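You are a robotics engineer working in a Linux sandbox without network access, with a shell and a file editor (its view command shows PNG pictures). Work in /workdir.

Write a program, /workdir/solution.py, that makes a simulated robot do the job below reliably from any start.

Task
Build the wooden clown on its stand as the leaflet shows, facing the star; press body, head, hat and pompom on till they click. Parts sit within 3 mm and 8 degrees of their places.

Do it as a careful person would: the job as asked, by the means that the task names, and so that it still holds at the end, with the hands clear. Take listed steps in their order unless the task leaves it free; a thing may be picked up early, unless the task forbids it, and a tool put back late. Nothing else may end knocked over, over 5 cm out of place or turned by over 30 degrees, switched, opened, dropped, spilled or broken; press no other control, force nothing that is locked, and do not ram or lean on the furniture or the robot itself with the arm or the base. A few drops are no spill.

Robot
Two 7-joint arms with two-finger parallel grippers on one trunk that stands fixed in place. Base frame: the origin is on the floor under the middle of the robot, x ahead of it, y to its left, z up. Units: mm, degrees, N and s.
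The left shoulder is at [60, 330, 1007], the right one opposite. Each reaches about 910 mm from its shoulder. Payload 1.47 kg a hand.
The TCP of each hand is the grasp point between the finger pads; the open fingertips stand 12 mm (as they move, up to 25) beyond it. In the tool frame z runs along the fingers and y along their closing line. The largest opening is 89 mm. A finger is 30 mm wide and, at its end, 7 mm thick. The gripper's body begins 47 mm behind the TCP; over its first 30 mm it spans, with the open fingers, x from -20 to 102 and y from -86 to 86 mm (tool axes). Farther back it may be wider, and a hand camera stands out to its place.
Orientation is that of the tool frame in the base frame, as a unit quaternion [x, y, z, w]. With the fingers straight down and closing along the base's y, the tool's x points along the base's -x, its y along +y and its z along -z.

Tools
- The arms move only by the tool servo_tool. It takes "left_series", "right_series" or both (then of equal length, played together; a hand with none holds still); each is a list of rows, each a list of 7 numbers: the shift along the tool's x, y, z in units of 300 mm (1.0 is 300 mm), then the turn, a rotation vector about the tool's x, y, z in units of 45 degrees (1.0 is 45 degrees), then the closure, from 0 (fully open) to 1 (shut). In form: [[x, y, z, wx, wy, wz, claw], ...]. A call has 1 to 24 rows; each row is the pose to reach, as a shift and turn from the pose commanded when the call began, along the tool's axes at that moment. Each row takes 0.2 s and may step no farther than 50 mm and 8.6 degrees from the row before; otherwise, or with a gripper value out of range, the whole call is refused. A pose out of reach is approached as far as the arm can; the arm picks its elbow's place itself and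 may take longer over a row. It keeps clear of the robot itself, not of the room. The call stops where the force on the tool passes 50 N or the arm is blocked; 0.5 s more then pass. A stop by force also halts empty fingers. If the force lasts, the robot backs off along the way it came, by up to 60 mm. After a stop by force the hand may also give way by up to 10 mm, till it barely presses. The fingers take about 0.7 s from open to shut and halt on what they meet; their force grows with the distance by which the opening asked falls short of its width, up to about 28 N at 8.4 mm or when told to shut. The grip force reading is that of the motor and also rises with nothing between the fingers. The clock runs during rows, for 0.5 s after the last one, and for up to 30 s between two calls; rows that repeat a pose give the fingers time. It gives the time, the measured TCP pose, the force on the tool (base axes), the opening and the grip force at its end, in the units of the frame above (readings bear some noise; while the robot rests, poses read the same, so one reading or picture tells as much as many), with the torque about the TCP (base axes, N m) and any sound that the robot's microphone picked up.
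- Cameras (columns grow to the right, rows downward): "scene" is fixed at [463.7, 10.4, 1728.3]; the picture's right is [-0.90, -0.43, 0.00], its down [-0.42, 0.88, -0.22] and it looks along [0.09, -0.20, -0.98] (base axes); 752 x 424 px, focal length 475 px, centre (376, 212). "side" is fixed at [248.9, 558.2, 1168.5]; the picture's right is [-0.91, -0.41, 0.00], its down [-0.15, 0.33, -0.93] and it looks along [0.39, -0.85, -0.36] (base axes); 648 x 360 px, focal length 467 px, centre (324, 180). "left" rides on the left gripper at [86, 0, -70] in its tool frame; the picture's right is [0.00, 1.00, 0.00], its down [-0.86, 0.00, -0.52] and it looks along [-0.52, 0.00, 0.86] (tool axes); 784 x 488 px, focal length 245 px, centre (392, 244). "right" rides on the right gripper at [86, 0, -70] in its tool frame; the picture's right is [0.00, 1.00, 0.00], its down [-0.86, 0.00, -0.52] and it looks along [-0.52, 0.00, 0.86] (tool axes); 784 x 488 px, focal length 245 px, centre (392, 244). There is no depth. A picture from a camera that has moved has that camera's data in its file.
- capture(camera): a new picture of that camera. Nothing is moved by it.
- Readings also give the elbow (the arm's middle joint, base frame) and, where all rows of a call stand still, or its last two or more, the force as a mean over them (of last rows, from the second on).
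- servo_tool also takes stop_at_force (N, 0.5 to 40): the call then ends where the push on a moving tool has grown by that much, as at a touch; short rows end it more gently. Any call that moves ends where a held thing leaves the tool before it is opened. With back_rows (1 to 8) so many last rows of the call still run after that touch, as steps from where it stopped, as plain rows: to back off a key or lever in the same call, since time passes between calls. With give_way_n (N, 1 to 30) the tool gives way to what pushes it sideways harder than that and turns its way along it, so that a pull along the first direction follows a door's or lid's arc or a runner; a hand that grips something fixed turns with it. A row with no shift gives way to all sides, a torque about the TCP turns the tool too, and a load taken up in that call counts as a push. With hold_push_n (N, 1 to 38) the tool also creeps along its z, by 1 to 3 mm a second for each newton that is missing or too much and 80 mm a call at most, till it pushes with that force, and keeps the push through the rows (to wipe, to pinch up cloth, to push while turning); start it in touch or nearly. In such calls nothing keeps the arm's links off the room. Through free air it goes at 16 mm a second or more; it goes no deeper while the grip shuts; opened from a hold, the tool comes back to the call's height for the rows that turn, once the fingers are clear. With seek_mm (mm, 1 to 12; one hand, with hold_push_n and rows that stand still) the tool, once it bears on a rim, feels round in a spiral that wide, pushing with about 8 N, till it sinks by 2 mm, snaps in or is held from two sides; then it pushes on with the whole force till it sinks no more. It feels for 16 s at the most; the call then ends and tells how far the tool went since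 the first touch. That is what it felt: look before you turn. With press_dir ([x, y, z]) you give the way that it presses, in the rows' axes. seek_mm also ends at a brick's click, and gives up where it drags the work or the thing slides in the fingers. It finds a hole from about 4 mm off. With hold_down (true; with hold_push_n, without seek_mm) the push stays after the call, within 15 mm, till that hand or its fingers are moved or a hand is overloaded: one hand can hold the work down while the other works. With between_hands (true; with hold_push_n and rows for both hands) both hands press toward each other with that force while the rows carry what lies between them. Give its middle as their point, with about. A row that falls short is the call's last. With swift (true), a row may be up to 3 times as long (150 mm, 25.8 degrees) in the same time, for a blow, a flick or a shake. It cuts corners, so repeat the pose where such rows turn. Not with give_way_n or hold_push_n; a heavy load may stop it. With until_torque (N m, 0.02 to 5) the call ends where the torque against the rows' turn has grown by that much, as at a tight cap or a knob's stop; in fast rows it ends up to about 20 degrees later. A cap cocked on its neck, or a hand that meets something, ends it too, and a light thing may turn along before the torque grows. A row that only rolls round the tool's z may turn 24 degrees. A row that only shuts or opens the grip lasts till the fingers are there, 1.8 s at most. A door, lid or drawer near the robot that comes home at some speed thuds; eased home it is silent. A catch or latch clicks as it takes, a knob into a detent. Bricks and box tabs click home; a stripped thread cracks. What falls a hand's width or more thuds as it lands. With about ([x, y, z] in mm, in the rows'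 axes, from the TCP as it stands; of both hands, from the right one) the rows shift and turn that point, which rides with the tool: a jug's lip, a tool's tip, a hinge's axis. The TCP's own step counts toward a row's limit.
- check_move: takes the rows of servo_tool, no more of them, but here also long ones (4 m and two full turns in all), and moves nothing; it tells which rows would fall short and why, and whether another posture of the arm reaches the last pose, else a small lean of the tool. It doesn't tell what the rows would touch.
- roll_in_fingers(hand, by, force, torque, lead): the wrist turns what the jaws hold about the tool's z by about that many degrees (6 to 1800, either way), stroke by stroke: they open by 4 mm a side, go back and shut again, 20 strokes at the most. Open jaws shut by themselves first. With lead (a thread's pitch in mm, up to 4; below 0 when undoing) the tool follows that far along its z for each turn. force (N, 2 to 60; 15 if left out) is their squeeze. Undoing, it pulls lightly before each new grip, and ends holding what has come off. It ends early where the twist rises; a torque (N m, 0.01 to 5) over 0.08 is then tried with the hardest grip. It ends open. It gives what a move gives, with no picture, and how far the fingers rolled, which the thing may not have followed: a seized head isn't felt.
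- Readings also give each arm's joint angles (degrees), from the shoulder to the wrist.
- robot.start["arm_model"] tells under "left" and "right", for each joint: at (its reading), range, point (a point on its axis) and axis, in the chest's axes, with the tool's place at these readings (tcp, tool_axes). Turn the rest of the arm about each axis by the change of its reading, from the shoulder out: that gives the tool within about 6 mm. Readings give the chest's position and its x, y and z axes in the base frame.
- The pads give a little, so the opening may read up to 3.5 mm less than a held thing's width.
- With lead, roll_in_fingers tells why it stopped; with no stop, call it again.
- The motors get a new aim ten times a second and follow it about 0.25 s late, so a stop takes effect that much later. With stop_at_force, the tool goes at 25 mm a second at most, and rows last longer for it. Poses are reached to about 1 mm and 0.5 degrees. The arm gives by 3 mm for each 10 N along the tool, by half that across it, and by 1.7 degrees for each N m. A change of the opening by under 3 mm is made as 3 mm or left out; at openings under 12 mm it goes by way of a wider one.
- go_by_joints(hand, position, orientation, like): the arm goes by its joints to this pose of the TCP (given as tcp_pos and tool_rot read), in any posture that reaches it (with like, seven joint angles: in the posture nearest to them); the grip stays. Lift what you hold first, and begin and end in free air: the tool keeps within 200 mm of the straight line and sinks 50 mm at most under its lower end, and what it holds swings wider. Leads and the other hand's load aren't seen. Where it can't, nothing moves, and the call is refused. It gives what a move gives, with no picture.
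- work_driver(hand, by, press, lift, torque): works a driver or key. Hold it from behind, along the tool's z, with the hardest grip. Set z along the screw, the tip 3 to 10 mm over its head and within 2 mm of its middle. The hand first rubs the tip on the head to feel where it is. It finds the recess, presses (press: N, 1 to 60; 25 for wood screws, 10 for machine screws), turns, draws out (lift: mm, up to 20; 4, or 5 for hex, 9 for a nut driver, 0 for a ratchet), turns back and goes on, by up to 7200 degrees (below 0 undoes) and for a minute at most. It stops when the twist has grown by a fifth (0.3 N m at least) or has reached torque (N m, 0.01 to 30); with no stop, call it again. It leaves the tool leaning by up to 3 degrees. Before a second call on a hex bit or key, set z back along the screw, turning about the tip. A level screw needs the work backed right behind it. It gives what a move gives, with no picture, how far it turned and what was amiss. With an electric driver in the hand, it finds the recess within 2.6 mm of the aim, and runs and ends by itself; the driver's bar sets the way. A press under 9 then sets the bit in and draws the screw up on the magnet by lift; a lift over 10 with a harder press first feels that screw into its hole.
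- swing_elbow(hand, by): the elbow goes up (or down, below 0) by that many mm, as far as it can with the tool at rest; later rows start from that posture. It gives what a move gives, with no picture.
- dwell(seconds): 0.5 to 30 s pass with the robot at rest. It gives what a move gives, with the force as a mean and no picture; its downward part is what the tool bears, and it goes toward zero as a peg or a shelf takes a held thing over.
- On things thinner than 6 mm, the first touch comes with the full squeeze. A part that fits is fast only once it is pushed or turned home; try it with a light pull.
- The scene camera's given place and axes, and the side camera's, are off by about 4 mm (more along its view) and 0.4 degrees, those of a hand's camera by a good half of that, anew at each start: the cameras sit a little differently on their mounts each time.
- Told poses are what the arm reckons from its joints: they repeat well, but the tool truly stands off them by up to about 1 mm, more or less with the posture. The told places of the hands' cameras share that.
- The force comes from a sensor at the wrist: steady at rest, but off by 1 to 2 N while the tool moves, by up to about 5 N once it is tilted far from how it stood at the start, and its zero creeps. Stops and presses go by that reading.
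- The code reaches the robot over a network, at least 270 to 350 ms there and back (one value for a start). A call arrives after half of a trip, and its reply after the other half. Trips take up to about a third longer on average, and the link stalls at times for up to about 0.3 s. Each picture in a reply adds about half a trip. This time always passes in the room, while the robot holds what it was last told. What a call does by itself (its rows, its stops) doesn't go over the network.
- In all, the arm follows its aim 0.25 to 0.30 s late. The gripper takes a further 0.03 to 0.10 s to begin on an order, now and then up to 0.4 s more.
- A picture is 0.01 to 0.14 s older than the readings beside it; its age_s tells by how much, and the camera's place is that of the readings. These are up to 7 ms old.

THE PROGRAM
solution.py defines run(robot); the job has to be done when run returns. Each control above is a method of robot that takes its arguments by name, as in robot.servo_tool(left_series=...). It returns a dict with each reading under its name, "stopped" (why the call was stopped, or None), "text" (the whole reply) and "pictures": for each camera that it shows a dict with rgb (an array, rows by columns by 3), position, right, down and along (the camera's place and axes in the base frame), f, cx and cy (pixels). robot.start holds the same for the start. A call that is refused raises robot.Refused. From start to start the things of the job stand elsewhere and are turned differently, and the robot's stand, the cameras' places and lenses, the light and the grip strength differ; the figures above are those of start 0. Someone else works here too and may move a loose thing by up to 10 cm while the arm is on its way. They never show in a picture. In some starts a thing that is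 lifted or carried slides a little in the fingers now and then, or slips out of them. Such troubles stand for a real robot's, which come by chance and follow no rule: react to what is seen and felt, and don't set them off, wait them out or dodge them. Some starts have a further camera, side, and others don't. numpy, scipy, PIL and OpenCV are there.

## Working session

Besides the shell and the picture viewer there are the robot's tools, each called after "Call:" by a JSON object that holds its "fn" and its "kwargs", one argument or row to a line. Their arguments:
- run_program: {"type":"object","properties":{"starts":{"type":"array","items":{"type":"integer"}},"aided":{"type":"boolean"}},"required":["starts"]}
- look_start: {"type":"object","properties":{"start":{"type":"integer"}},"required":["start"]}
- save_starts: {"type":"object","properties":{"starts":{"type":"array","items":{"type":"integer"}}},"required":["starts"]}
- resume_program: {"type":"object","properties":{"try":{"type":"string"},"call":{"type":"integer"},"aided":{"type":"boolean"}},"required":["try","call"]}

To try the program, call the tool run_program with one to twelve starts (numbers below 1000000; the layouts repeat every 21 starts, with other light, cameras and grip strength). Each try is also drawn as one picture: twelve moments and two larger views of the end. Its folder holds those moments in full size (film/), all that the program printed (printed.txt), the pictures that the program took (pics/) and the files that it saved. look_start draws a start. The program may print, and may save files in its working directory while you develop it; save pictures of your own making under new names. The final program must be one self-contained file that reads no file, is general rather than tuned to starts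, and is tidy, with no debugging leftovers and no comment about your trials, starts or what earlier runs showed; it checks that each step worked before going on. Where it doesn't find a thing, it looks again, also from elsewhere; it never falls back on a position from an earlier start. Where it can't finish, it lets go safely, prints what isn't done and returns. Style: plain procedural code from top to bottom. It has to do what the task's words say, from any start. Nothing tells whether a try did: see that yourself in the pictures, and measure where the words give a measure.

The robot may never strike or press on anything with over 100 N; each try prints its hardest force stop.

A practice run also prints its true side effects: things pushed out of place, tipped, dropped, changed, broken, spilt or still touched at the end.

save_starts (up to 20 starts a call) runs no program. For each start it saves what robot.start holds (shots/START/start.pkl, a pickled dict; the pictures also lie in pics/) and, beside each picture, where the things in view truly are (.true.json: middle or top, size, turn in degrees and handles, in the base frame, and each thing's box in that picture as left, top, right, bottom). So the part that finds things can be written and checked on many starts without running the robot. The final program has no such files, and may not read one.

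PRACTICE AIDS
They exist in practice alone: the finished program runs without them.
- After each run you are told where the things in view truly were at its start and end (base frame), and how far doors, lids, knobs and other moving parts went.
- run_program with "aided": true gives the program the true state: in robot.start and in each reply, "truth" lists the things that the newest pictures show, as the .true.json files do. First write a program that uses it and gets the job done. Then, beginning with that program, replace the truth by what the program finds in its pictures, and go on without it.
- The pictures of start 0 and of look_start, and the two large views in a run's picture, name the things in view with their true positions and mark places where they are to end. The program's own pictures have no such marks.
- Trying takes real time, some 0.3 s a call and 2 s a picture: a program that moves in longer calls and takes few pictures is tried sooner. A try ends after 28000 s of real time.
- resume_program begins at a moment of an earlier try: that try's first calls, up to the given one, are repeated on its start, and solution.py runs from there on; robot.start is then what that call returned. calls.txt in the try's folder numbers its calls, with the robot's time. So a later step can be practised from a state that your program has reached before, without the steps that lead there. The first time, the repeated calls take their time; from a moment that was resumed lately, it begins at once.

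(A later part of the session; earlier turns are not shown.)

Call:
{"fn": "run_program", "kwargs": {
  "starts": [157,158,159,160,161,162,163,164,165,166,167,168]
}}

```text
start 157: the program ran to its end; ended at 1727 s after 984 calls; force stops 0; side effects: none; picture: runs/037_start157/film.png
truly, at the start (base frame, mm): doll stand middle [698.0, -131.0, 777.0], turned -89.0 degrees; clown shoe middle [577.0, -15.0, 747.0], turned -2.0 degrees; ankle frill middle [563.0, -169.0, 744.0], turned 151.0 degrees; striped leg bead middle [522.0, -66.0, 752.0], turned -155.0 degrees; clown arm middle [715.0, 70.0, 750.0], turned 127.0 degrees; clown shoe middle [544.0, -218.0, 747.0], turned -102.0 degrees; ankle frill middle [597.0, -88.0, 744.0], turned -163.0 degrees; striped leg bead middle [806.0, -165.0, 752.0], turned -71.0 degrees; clown arm middle [646.0, 143.0, 757.0], turned -36.0 degrees; neck ruff middle [725.0, -369.0, 744.0], turned -32.0 degrees; yarn hair ring middle [742.0, -237.0, 744.0], turned 69.0 degrees; wooden balloon middle [725.0, 117.0, 801.0], turned -90.0 degrees; clown body middle [819.0, -14.0, 759.0], turned 102.0 degrees; clown head middle [531.0, -317.0, 756.0], turned 96.0 degrees; clown hat middle [643.0, -262.0, 756.0], turned -94.0 degrees; pompom middle [646.0, 197.0, 748.0], turned -110.0 degrees
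truly, at the end (base frame, mm): doll stand middle [697.0, -133.0, 777.0], turned -89.0 degrees; clown shoe middle [687.0, -148.0, 760.0], turned -89.0 degrees; ankle frill middle [697.0, -148.0, 771.0], turned -13.0 degrees; striped leg bead middle [696.0, -117.0, 787.0], turned -172.0 degrees; clown arm middle [697.0, -170.0, 840.0], turned -89.0 degrees; clown shoe middle [687.0, -118.0, 760.0], turned -89.0 degrees; ankle frill middle [697.0, -118.0, 771.0], turned -115.0 degrees; striped leg bead middle [697.0, -147.0, 787.0], turned -12.0 degrees; clown arm middle [695.0, -95.0, 840.0], turned 93.0 degrees; neck ruff middle [696.0, -133.0, 857.0], turned 60.0 degrees; yarn hair ring middle [696.0, -132.0, 905.0], turned 34.0 degrees; wooden balloon middle [729.0, -173.0, 800.0], turned -52.0 degrees; clown body middle [697.0, -133.0, 837.0], turned -89.0 degrees; clown head middle [693.0, -133.0, 891.0], turned -88.0 degrees; clown hat middle [696.0, -132.0, 926.0], turned 30.0 degrees; pompom middle [696.0, -132.0, 943.0], turned -132.0 degrees
the arm has slid in the fingers
the clown is built

start 158: the program ran to its end; ended at 2432 s after 1356 calls; force stops 0; side effects: none; picture: runs/037_start158/film.png
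truly, at the start (base frame, mm): doll stand middle [700.0, -45.0, 777.0], turned -90.0 degrees; clown shoe middle [763.0, -186.0, 747.0], turned 120.0 degrees; ankle frill middle [664.0, -151.0, 744.0], turned -113.0 degrees; striped leg bead middle [590.0, 185.0, 752.0], turned -82.0 degrees; clown arm middle [754.0, -59.0, 747.0], turned -122.0 degrees; clown shoe middle [586.0, -151.0, 747.0], turned -167.0 degrees; ankle frill middle [535.0, 23.0, 744.0], turned 159.0 degrees; striped leg bead middle [597.0, -4.0, 752.0], turned 143.0 degrees; clown arm middle [585.0, -51.0, 752.0], turned 134.0 degrees; neck ruff middle [554.0, -269.0, 744.0], turned 174.0 degrees; yarn hair ring middle [683.0, -335.0, 744.0], turned -179.0 degrees; wooden balloon middle [725.0, 117.0, 801.0], turned -90.0 degrees; clown body middle [782.0, 8.0, 759.0], turned -7.0 degrees; clown head middle [782.0, -335.0, 756.0], turned -26.0 degrees; clown hat middle [693.0, -225.0, 756.0], turned -114.0 degrees; pompom middle [763.0, -232.0, 748.0], turned 107.0 degrees
truly, at the end (base frame, mm): doll stand middle [702.0, -39.0, 777.0], turned -91.0 degrees; clown shoe middle [692.0, -24.0, 760.0], turned -91.0 degrees; ankle frill middle [702.0, -24.0, 771.0], turned -111.0 degrees; striped leg bead middle [701.0, -54.0, 787.0], turned -44.0 degrees; clown arm middle [702.0, -2.0, 840.0], turned 90.0 degrees; clown shoe middle [692.0, -53.0, 760.0], turned -92.0 degrees; ankle frill middle [702.0, -54.0, 771.0], turned 147.0 degrees; striped leg bead middle [702.0, -25.0, 787.0], turned 177.0 degrees; clown arm middle [702.0, -77.0, 840.0], turned -89.0 degrees; neck ruff middle [702.0, -40.0, 857.0], turned -15.0 degrees; yarn hair ring middle [702.0, -39.0, 905.0], turned -73.0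 degrees; wooden balloon middle [728.0, -78.0, 800.0], turned -6.0 degrees; clown body middle [702.0, -39.0, 837.0], turned -91.0 degrees; clown head middle [699.0, -39.0, 891.0], turned -92.0 degrees; clown hat middle [702.0, -39.0, 926.0], turned -74.0 degrees; pompom middle [702.0, -39.0, 943.0], turned 165.0 degrees
the shoe slipped out of the right hand
the shoe missed its peg
the shoe missed its peg
the shoe has slid in the fingers
the frill missed its peg
the frill has slid in the fingers
the frill missed its peg
the body has slid in the fingers
the clown is built

start 159: the program ran to its end; ended at 1967 s after 1179 calls; force stops 0; side effects: none; picture: runs/037_start159/film.png
truly, at the start (base frame, mm): doll stand middle [700.0, -145.0, 777.0], turned -90.0 degrees; clown shoe middle [776.0, -308.0, 747.0], turned -132.0 degrees; ankle frill middle [650.0, -52.0, 744.0], turned -60.0 degrees; striped leg bead middle [560.0, 121.0, 752.0], turned -8.0 degrees; clown arm middle [613.0, -110.0, 745.0], turned 32.0 degrees; clown shoe middle [805.0, -83.0, 747.0], turned 122.0 degrees; ankle frill middle [565.0, -444.0, 744.0], turned -180.0 degrees; striped leg bead middle [594.0, -215.0, 752.0], turned -74.0 degrees; clown arm middle [747.0, -229.0, 745.0], turned 134.0 degrees; neck ruff middle [626.0, -293.0, 744.0], turned -80.0 degrees; yarn hair ring middle [798.0, -166.0, 744.0], turned -35.0 degrees; wooden balloon middle [725.0, 17.0, 801.0], turned -90.0 degrees; clown body middle [654.0, -451.0, 759.0], turned -116.0 degrees; clown head middle [560.0, -306.0, 756.0], turned 2.0 degrees; clown hat middle [573.0, -162.0, 756.0], turned 29.0 degrees; pompom middle [693.0, -51.0, 748.0], turned 95.0 degrees
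truly, at the end (base frame, mm): doll stand middle [700.0, -142.0, 777.0], turned -91.0 degrees; clown shoe middle [690.0, -127.0, 760.0], turned -91.0 degrees; ankle frill middle [700.0, -157.0, 771.0], turned 69.0 degrees; striped leg bead middle [700.0, -157.0, 787.0], turned -170.0 degrees; clown arm middle [700.0, -104.0, 840.0], turned 90.0 degrees; clown shoe middle [690.0, -157.0, 760.0], turned -91.0 degrees; ankle frill middle [700.0, -127.0, 771.0], turned -62.0 degrees; striped leg bead middle [701.0, -127.0, 787.0], turned 109.0 degrees; clown arm middle [699.0, -179.0, 840.0], turned -94.0 degrees; neck ruff middle [699.0, -142.0, 857.0], turned -45.0 degrees; yarn hair ring middle [699.0, -142.0, 905.0], turned -89.0 degrees; wooden balloon middle [730.0, -180.0, 800.0], turned 15.0 degrees; clown body middle [700.0, -142.0, 837.0], turned -91.0 degrees; clown head middle [697.0, -142.0, 891.0], turned -91.0 degrees; clown hat middle [700.0, -141.0, 926.0], turned -167.0 degrees; pompom middle [700.0, -141.0, 943.0], turned 156.0 degrees
the bead is not where it was
the arm slipped out of the left hand
the arm slipped out of the left hand
the clown is built

start 160: the program ran to its end; ended at 1470 s after 873 calls; force stops 0; side effects: none; picture: runs/037_start160/film.png
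truly, at the start (base frame, mm): doll stand middle [678.0, 11.0, 777.0], turned 176.0 degrees; clown shoe middle [796.0, 135.0, 747.0], turned -128.0 degrees; ankle frill middle [796.0, -9.0, 744.0], turned 1.0 degrees; striped leg bead middle [755.0, -221.0, 752.0], turned 61.0 degrees; clown arm middle [613.0, 35.0, 747.0], turned 71.0 degrees; clown shoe middle [629.0, -106.0, 747.0], turned -19.0 degrees; ankle frill middle [664.0, -184.0, 744.0], turned 58.0 degrees; striped leg bead middle [568.0, -147.0, 752.0], turned -83.0 degrees; clown arm middle [628.0, 109.0, 758.0], turned 97.0 degrees; neck ruff middle [677.0, -353.0, 744.0], turned -8.0 degrees; yarn hair ring middle [749.0, -138.0, 744.0], turned 62.0 degrees; wooden balloon middle [725.0, 117.0, 801.0], turned -90.0 degrees; clown body middle [582.0, -223.0, 759.0], turned -172.0 degrees; clown head middle [754.0, -329.0, 756.0], turned -135.0 degrees; clown hat middle [608.0, -364.0, 756.0], turned 15.0 degrees; pompom middle [559.0, -42.0, 748.0], turned -47.0 degrees
truly, at the end (base frame, mm): doll stand middle [678.0, 10.0, 777.0], turned 176.0 degrees; clown shoe middle [693.0, 19.0, 760.0], turned 176.0 degrees; ankle frill middle [662.0, 11.0, 771.0], turned -84.0 degrees; striped leg bead middle [692.0, 9.0, 787.0], turned 43.0 degrees; clown arm middle [640.0, 13.0, 840.0], turned 174.0 degrees; clown shoe middle [664.0, 21.0, 760.0], turned 176.0 degrees; ankle frill middle [692.0, 8.0, 771.0], turned -47.0 degrees; striped leg bead middle [663.0, 11.0, 787.0], turned -152.0 degrees; clown arm middle [715.0, 7.0, 840.0], turned -5.0 degrees; neck ruff middle [678.0, 10.0, 857.0], turned 29.0 degrees; yarn hair ring middle [678.0, 10.0, 905.0], turned -12.0 degrees; wooden balloon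 middle [634.0, -16.0, 801.0], turned -14.0 degrees; clown body middle [678.0, 10.0, 837.0], turned 176.0 degrees; clown head middle [678.0, 13.0, 891.0], turned 177.0 degrees; clown hat middle [678.0, 10.0, 926.0], turned 113.0 degrees; pompom middle [679.0, 10.0, 943.0], turned 2.0 degrees
the clown is built

start 161: the program ran to its end; ended at 1770 s after 1081 calls; force stops 1, the hardest at 50 N; side effects: none; picture: runs/037_start161/film.png
truly, at the start (base frame, mm): doll stand middle [683.0, -47.0, 777.0], turned -1.0 degrees; clown shoe middle [800.0, -13.0, 747.0], turned 53.0 degrees; ankle frill middle [566.0, 57.0, 744.0], turned 85.0 degrees; striped leg bead middle [542.0, 210.0, 752.0], turned -62.0 degrees; clown arm middle [582.0, 113.0, 757.0], turned 100.0 degrees; clown shoe middle [520.0, 74.0, 747.0], turned -171.0 degrees; ankle frill middle [562.0, -62.0, 744.0], turned -31.0 degrees; striped leg bead middle [569.0, 3.0, 752.0], turned 166.0 degrees; clown arm middle [663.0, 160.0, 752.0], turned -10.0 degrees; neck ruff middle [750.0, -272.0, 744.0], turned 125.0 degrees; yarn hair ring middle [733.0, -183.0, 744.0], turned 23.0 degrees; wooden balloon middle [725.0, 117.0, 801.0], turned -90.0 degrees; clown body middle [615.0, -153.0, 759.0], turned 114.0 degrees; clown head middle [812.0, 101.0, 756.0], turned 47.0 degrees; clown hat middle [692.0, -346.0, 756.0], turned 130.0 degrees; pompom middle [826.0, -118.0, 748.0], turned 77.0 degrees
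truly, at the end (base frame, mm): doll stand middle [685.0, -47.0, 777.0], turned -1.0 degrees; clown shoe middle [670.0, -57.0, 760.0], turned -1.0 degrees; ankle frill middle [670.0, -46.0, 771.0], turned -41.0 degrees; striped leg bead middle [670.0, -46.0, 787.0], turned -110.0 degrees; clown arm middle [722.0, -48.0, 840.0], turned -1.0 degrees; clown shoe middle [699.0, -57.0, 760.0], turned -1.0 degrees; ankle frill middle [699.0, -47.0, 771.0], turned -22.0 degrees; striped leg bead middle [700.0, -47.0, 787.0], turned 175.0 degrees; clown arm middle [647.0, -46.0, 840.0], turned 176.0 degrees; neck ruff middle [684.0, -47.0, 857.0], turned 145.0 degrees; yarn hair ring middle [685.0, -47.0, 906.0], turned 140.0 degrees; wooden balloon middle [726.0, -23.0, 800.0], turned -124.0 degrees; clown body middle [685.0, -47.0, 837.0], turned -1.0 degrees; clown head middle [685.0, -50.0, 891.0], turned -1.0 degrees; clown hat middle [685.0, -47.0, 927.0], turned -124.0 degrees; pompom middle [685.0, -47.0, 944.0], turned 37.0 degrees
the left hand got no hold of the arm
the balloon missed its peg
the clown is built

start 162: the program ran to its end; ended at 1863 s after 989 calls; force stops 0; side effects: none; picture: runs/037_start162/film.png
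truly, at the start (base frame, mm): doll stand middle [677.0, -88.0, 777.0], turned 83.0 degrees; clown shoe middle [634.0, 41.0, 747.0], turned 145.0 degrees; ankle frill middle [530.0, -19.0, 744.0], turned -177.0 degrees; striped leg bead middle [587.0, -159.0, 752.0], turned -102.0 degrees; clown arm middle [651.0, 171.0, 752.0], turned -83.0 degrees; clown shoe middle [651.0, -345.0, 747.0], turned -179.0 degrees; ankle frill middle [557.0, 195.0, 744.0], turned -168.0 degrees; striped leg bead middle [508.0, 53.0, 752.0], turned -98.0 degrees; clown arm middle [849.0, 10.0, 747.0], turned 72.0 degrees; neck ruff middle [764.0, -244.0, 744.0], turned 33.0 degrees; yarn hair ring middle [808.0, -164.0, 744.0], turned 0.0 degrees; wooden balloon middle [725.0, 117.0, 801.0], turned -90.0 degrees; clown body middle [811.0, -344.0, 759.0], turned -93.0 degrees; clown head middle [664.0, -209.0, 756.0], turned 107.0 degrees; clown hat middle [564.0, -273.0, 756.0], turned 72.0 degrees; pompom middle [729.0, 66.0, 748.0], turned 66.0 degrees
truly, at the end (base frame, mm): doll stand middle [679.0, -86.0, 777.0], turned 84.0 degrees; clown shoe middle [687.0, -102.0, 760.0], turned 83.0 degrees; ankle frill middle [680.0, -71.0, 771.0], turned -167.0 degrees; striped leg bead middle [676.0, -102.0, 787.0], turned -94.0 degrees; clown arm middle [675.0, -124.0, 840.0], turned -97.0 degrees; clown shoe middle [690.0, -73.0, 760.0], turned 82.0 degrees; ankle frill middle [676.0, -101.0, 771.0], turned 126.0 degrees; striped leg bead middle [680.0, -71.0, 787.0], turned -45.0 degrees; clown arm middle [858.0, 6.0, 747.0], turned 74.0 degrees; neck ruff middle [764.0, -244.0, 744.0], turned 33.0 degrees; yarn hair ring middle [808.0, -164.0, 744.0], turned 0.0 degrees;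 wooden balloon middle [659.0, 131.0, 800.0], turned 12.0 degrees; clown body middle [679.0, -86.0, 837.0], turned 84.0 degrees; clown head middle [664.0, -209.0, 756.0], turned 107.0 degrees; clown hat middle [564.0, -273.0, 756.0], turned 72.0 degrees; pompom middle [729.0, 66.0, 748.0], turned 66.0 degrees
the right hand got no hold of the arm
the arm is nowhere to be seen
the arm is nowhere to be seen
the arm is nowhere to be seen
not done: the balloon is not mounted
not done: the head is not mounted
not done: the ruff is not mounted
not done: the hair is not mounted
not done: the hat is not mounted
not done: the arm is not mounted
not done: the pompom is not mounted
the clown is not finished

start 163: the program ran to its end; ended at 1900 s after 1064 calls; force stops 0; side effects: none; picture: runs/037_start163/film.png
truly, at the start (base frame, mm): doll stand middle [697.0, -9.0, 777.0], turned -94.0 degrees; clown shoe middle [540.0, 28.0, 747.0], turned -29.0 degrees; ankle frill middle [810.0, 207.0, 744.0], turned -77.0 degrees; striped leg bead middle [551.0, -54.0, 752.0], turned -32.0 degrees; clown arm middle [746.0, -33.0, 751.0], turned -92.0 degrees; clown shoe middle [734.0, -120.0, 747.0], turned -157.0 degrees; ankle frill middle [645.0, -347.0, 744.0], turned 74.0 degrees; striped leg bead middle [563.0, 206.0, 752.0], turned -29.0 degrees; clown arm middle [800.0, -183.0, 748.0], turned -21.0 degrees; neck ruff middle [767.0, -210.0, 744.0], turned 103.0 degrees; yarn hair ring middle [644.0, -246.0, 744.0], turned -81.0 degrees; wooden balloon middle [725.0, 117.0, 801.0], turned -90.0 degrees; clown body middle [758.0, -343.0, 759.0], turned -49.0 degrees; clown head middle [639.0, -107.0, 756.0], turned 50.0 degrees; clown hat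 middle [540.0, -123.0, 756.0], turned 13.0 degrees; pompom middle [574.0, -305.0, 748.0], turned 149.0 degrees
truly, at the end (base frame, mm): doll stand middle [696.0, -12.0, 777.0], turned -95.0 degrees; clown shoe middle [688.0, 3.0, 760.0], turned -93.0 degrees; ankle frill middle [698.0, 3.0, 771.0], turned -27.0 degrees; striped leg bead middle [697.0, 3.0, 787.0], turned 31.0 degrees; clown arm middle [701.0, 25.0, 840.0], turned 82.0 degrees; clown shoe middle [685.0, -26.0, 760.0], turned -94.0 degrees; ankle frill middle [695.0, -27.0, 771.0], turned -165.0 degrees; striped leg bead middle [695.0, -27.0, 787.0], turned 16.0 degrees; clown arm middle [694.0, -50.0, 840.0], turned -93.0 degrees; neck ruff middle [697.0, -12.0, 857.0], turned 164.0 degrees; yarn hair ring middle [696.0, -11.0, 905.0], turned 2.0 degrees; wooden balloon middle [721.0, -53.0, 800.0], turned 26.0 degrees; clown body middle [696.0, -12.0, 837.0], turned -95.0 degrees; clown head middle [693.0, -12.0, 891.0], turned -93.0 degrees; clown hat middle [696.0, -12.0, 926.0], turned -152.0 degrees; pompom middle [696.0, -12.0, 943.0], turned -94.0 degrees
the shoe is not where it was
the clown is built

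start 164: the program ran to its end; ended at 2029 s after 1163 calls; force stops 0; side effects: none; picture: runs/037_start164/film.png
truly, at the start (base frame, mm): doll stand middle [700.0, -45.0, 777.0], turned -90.0 degrees; clown shoe middle [610.0, -250.0, 747.0], turned -44.0 degrees; ankle frill middle [803.0, -79.0, 744.0], turned -38.0 degrees; striped leg bead middle [570.0, 214.0, 752.0], turned 0.0 degrees; clown arm middle [780.0, 76.0, 745.0], turned -27.0 degrees; clown shoe middle [648.0, -194.0, 747.0], turned -111.0 degrees; ankle frill middle [587.0, -82.0, 744.0], turned -11.0 degrees; striped leg bead middle [792.0, 4.0, 752.0], turned 10.0 degrees; clown arm middle [544.0, 4.0, 752.0], turned -138.0 degrees; neck ruff middle [533.0, -169.0, 744.0], turned -109.0 degrees; yarn hair ring middle [748.0, -162.0, 744.0], turned 138.0 degrees; wooden balloon middle [725.0, 117.0, 801.0], turned -90.0 degrees; clown body middle [589.0, -341.0, 759.0], turned 6.0 degrees; clown head middle [686.0, -332.0, 756.0], turned -136.0 degrees; clown hat middle [517.0, -243.0, 756.0], turned -70.0 degrees; pompom middle [727.0, 55.0, 748.0], turned -21.0 degrees
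truly, at the end (base frame, mm): doll stand middle [697.0, -43.0, 777.0], turned -91.0 degrees; clown shoe middle [687.0, -28.0, 760.0], turned -91.0 degrees; ankle frill middle [697.0, -58.0, 771.0], turned 6.0 degrees; striped leg bead middle [697.0, -28.0, 787.0], turned -123.0 degrees; clown arm middle [697.0, -81.0, 840.0], turned -91.0 degrees; clown shoe middle [687.0, -58.0, 760.0], turned -90.0 degrees; ankle frill middle [697.0, -28.0, 771.0], turned 48.0 degrees; striped leg bead middle [697.0, -58.0, 787.0], turned 32.0 degrees; clown arm middle [697.0, -6.0, 840.0], turned 91.0 degrees; neck ruff middle [697.0, -43.0, 857.0], turned 41.0 degrees; yarn hair ring middle [697.0, -44.0, 905.0], turned 174.0 degrees; wooden balloon middle [721.0, -89.0, 800.0], turned 120.0 degrees; clown body middle [697.0, -43.0, 837.0], turned -90.0 degrees; clown head middle [694.0, -43.0, 891.0], turned -91.0 degrees; clown hat middle [698.0, -43.0, 926.0], turned -4.0 degrees; pompom middle [698.0, -43.0, 943.0], turned -22.0 degrees
the bead slipped out of the right hand
the balloon slipped out of the right hand
the clown is built

start 165: the program ran to its end; ended at 1794 s after 1017 calls; force stops 0; side effects: none; picture: runs/037_start165/film.png
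truly, at the start (base frame, mm): doll stand middle [672.0, -6.0, 777.0], turned -96.0 degrees; clown shoe middle [704.0, -259.0, 747.0], turned 84.0 degrees; ankle frill middle [529.0, -69.0, 744.0], turned 40.0 degrees; striped leg bead middle [582.0, -52.0, 752.0], turned 17.0 degrees; clown arm middle [648.0, 221.0, 745.0], turned 169.0 degrees; clown shoe middle [793.0, 151.0, 747.0], turned 73.0 degrees; ankle frill middle [757.0, -61.0, 744.0], turned 99.0 degrees; striped leg bead middle [665.0, -117.0, 752.0], turned -91.0 degrees; clown arm middle [759.0, -4.0, 745.0], turned -18.0 degrees; neck ruff middle [570.0, -140.0, 744.0], turned 11.0 degrees; yarn hair ring middle [760.0, -144.0, 744.0], turned -125.0 degrees; wooden balloon middle [725.0, 117.0, 801.0], turned -90.0 degrees; clown body middle [607.0, -223.0, 759.0], turned 94.0 degrees; clown head middle [674.0, -381.0, 756.0], turned -157.0 degrees; clown hat middle [615.0, -332.0, 756.0], turned 68.0 degrees; pompom middle [540.0, 13.0, 748.0], turned -135.0 degrees
truly, at the end (base frame, mm): doll stand middle [673.0, -7.0, 777.0], turned -96.0 degrees; clown shoe middle [662.0, -21.0, 760.0], turned -95.0 degrees; ankle frill middle [674.0, 8.0, 771.0], turned 64.0 degrees; striped leg bead middle [671.0, -23.0, 787.0], turned 33.0 degrees; clown arm middle [677.0, 30.0, 840.0], turned 84.0 degrees; clown shoe middle [665.0, 9.0, 760.0], turned -96.0 degrees; ankle frill middle [671.0, -22.0, 771.0], turned 50.0 degrees; striped leg bead middle [675.0, 7.0, 787.0], turned 37.0 degrees; clown arm middle [670.0, -45.0, 840.0], turned -95.0 degrees; neck ruff middle [673.0, -7.0, 857.0], turned 144.0 degrees; yarn hair ring middle [674.0, -6.0, 905.0], turned -130.0 degrees; wooden balloon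 middle [700.0, -49.0, 800.0], turned 19.0 degrees; clown body middle [673.0, -7.0, 837.0], turned -96.0 degrees; clown head middle [671.0, -7.0, 891.0], turned -96.0 degrees; clown hat middle [674.0, -7.0, 926.0], turned -124.0 degrees; pompom middle [675.0, -7.0, 943.0], turned 145.0 degrees
the clown is built

start 166: the program ran to its end; ended at 1965 s after 1143 calls; force stops 0; side effects: none; picture: runs/037_start166/film.png
truly, at the start (base frame, mm): doll stand middle [756.0, 7.0, 777.0], turned 45.0 degrees; clown shoe middle [667.0, -113.0, 747.0], turned -119.0 degrees; ankle frill middle [645.0, -61.0, 744.0], turned -110.0 degrees; striped leg bead middle [603.0, -11.0, 752.0], turned -124.0 degrees; clown arm middle [844.0, 162.0, 751.0], turned 102.0 degrees; clown shoe middle [631.0, -176.0, 747.0], turned -101.0 degrees; ankle frill middle [532.0, 47.0, 744.0], turned -51.0 degrees; striped leg bead middle [567.0, 181.0, 752.0], turned 113.0 degrees; clown arm middle [524.0, -235.0, 745.0], turned -51.0 degrees; neck ruff middle [585.0, -78.0, 744.0], turned 92.0 degrees; yarn hair ring middle [742.0, -211.0, 744.0], turned -34.0 degrees; wooden balloon middle [725.0, 117.0, 801.0], turned -90.0 degrees; clown body middle [688.0, -367.0, 759.0], turned 127.0 degrees; clown head middle [644.0, -238.0, 756.0], turned 52.0 degrees; clown hat middle [740.0, -140.0, 756.0], turned 129.0 degrees; pompom middle [551.0, -13.0, 748.0], turned -109.0 degrees
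truly, at the end (base frame, mm): doll stand middle [756.0, 6.0, 777.0], turned 45.0 degrees; clown shoe middle [752.0, -12.0, 760.0], turned 43.0 degrees; ankle frill middle [767.0, 17.0, 771.0], turned -152.0 degrees; striped leg bead middle [767.0, 16.0, 787.0], turned -24.0 degrees; clown arm middle [783.0, 32.0, 840.0], turned 42.0 degrees; clown shoe middle [774.0, 9.0, 760.0], turned 43.0 degrees; ankle frill middle [746.0, -4.0, 771.0], turned -89.0 degrees; striped leg bead middle [746.0, -5.0, 787.0], turned 77.0 degrees; clown arm middle [729.0, -21.0, 840.0], turned -136.0 degrees; neck ruff middle [756.0, 5.0, 857.0], turned 145.0 degrees; yarn hair ring middle [757.0, 5.0, 905.0], turned 85.0 degrees; wooden balloon middle [767.0, 56.0, 801.0], turned -167.0 degrees; clown body middle [756.0, 6.0, 837.0], turned 45.0 degrees; clown head middle [759.0, 4.0, 891.0], turned 44.0 degrees; clown hat middle [757.0, 6.0, 926.0], turned 118.0 degrees; pompom middle [758.0, 6.0, 943.0], turned -166.0 degrees
the arm has slid in the fingers
the arm has slid in the fingers
the left hand got no hold of the arm
the clown is built

start 167: the program ran to its end; ended at 2005 s after 1129 calls; force stops 0; side effects: none; picture: runs/037_start167/film.png
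truly, at the start (base frame, mm): doll stand middle [703.0, -6.0, 777.0], turned -180.0 degrees; clown shoe middle [692.0, -290.0, 747.0], turned 58.0 degrees; ankle frill middle [613.0, -188.0, 744.0], turned 169.0 degrees; striped leg bead middle [682.0, 182.0, 752.0], turned 55.0 degrees; clown arm middle [605.0, 187.0, 745.0], turned 75.0 degrees; clown shoe middle [646.0, -366.0, 747.0], turned -6.0 degrees; ankle frill middle [678.0, -100.0, 744.0], turned 98.0 degrees; striped leg bead middle [804.0, 134.0, 752.0], turned -25.0 degrees; clown arm middle [790.0, 33.0, 750.0], turned -28.0 degrees; neck ruff middle [558.0, 28.0, 744.0], turned 19.0 degrees; yarn hair ring middle [740.0, -118.0, 744.0], turned -171.0 degrees; wooden balloon middle [725.0, 117.0, 801.0], turned -90.0 degrees; clown body middle [580.0, -67.0, 759.0], turned -147.0 degrees; clown head middle [762.0, -182.0, 756.0], turned 32.0 degrees; clown hat middle [583.0, -279.0, 756.0], turned 169.0 degrees; pompom middle [663.0, -164.0, 748.0], turned 103.0 degrees
truly, at the end (base frame, mm): doll stand middle [705.0, -5.0, 777.0], turned 180.0 degrees; clown shoe middle [690.0, 4.0, 760.0], turned 179.0 degrees; ankle frill middle [720.0, -6.0, 771.0], turned 143.0 degrees; striped leg bead middle [719.0, -6.0, 787.0], turned 31.0 degrees; clown arm middle [742.0, -6.0, 840.0], turned -3.0 degrees; clown shoe middle [720.0, 4.0, 760.0], turned 178.0 degrees; ankle frill middle [690.0, -5.0, 771.0], turned 0.0 degrees; striped leg bead middle [690.0, -6.0, 787.0], turned 51.0 degrees; clown arm middle [667.0, -4.0, 840.0], turned 176.0 degrees; neck ruff middle [705.0, -5.0, 857.0], turned -75.0 degrees; yarn hair ring middle [706.0, -5.0, 905.0], turned 9.0 degrees; wooden balloon middle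 [667.0, -29.0, 800.0], turned -15.0 degrees; clown body middle [705.0, -5.0, 837.0], turned 180.0 degrees; clown head middle [705.0, -2.0, 891.0], turned 179.0 degrees; clown hat middle [706.0, -5.0, 926.0], turned -110.0 degrees; pompom middle [706.0, -5.0, 943.0], turned 168.0 degrees
the arm slipped out of the left hand
the arm slipped out of the right hand
the hair slipped out of the left hand
the clown is built

start 168: the program ran to its end; ended at 1572 s after 928 calls; force stops 0; side effects: none; picture: runs/037_start168/film.png
truly, at the start (base frame, mm): doll stand middle [660.0, -175.0, 777.0], turned -168.0 degrees; clown shoe middle [775.0, -90.0, 747.0], turned 135.0 degrees; ankle frill middle [559.0, -165.0, 744.0], turned 176.0 degrees; striped leg bead middle [650.0, 77.0, 752.0], turned -154.0 degrees; clown arm middle [504.0, -75.0, 745.0], turned -81.0 degrees; clown shoe middle [739.0, -407.0, 747.0], turned 143.0 degrees; ankle frill middle [565.0, -252.0, 744.0], turned 79.0 degrees; striped leg bead middle [513.0, -242.0, 752.0], turned -79.0 degrees; clown arm middle [568.0, 100.0, 745.0], turned 151.0 degrees; neck ruff middle [546.0, -413.0, 744.0], turned -92.0 degrees; yarn hair ring middle [740.0, -287.0, 744.0], turned -79.0 degrees; wooden balloon middle [725.0, 17.0, 801.0], turned -90.0 degrees; clown body middle [677.0, -62.0, 759.0], turned 81.0 degrees; clown head middle [631.0, -269.0, 756.0], turned 119.0 degrees; clown hat middle [541.0, -330.0, 756.0], turned 13.0 degrees; pompom middle [663.0, -442.0, 748.0], turned -4.0 degrees
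truly, at the end (base frame, mm): doll stand middle [659.0, -175.0, 777.0], turned -168.0 degrees; clown shoe middle [643.0, -168.0, 760.0], turned -167.0 degrees; ankle frill middle [645.0, -179.0, 771.0], turned -128.0 degrees; striped leg bead middle [674.0, -172.0, 787.0], turned 148.0 degrees; clown arm middle [696.0, -167.0, 840.0], turned 12.0 degrees; clown shoe middle [671.0, -162.0, 760.0], turned -168.0 degrees; ankle frill middle [674.0, -172.0, 771.0], turned 40.0 degrees; striped leg bead middle [644.0, -178.0, 787.0], turned -23.0 degrees; clown arm middle [622.0, -182.0, 840.0], turned -171.0 degrees; neck ruff middle [659.0, -175.0, 857.0], turned 5.0 degrees; yarn hair ring middle [659.0, -175.0, 905.0], turned 18.0 degrees; wooden balloon middle [625.0, -211.0, 801.0], turned 9.0 degrees; clown body middle [659.0, -175.0, 837.0], turned -167.0 degrees; clown head middle [658.0, -172.0, 891.0], turned -167.0 degrees; clown hat middle [659.0, -175.0, 926.0], turned 58.0 degrees; pompom middle [659.0, -175.0, 944.0], turned -173.0 degrees
the clown is built
```

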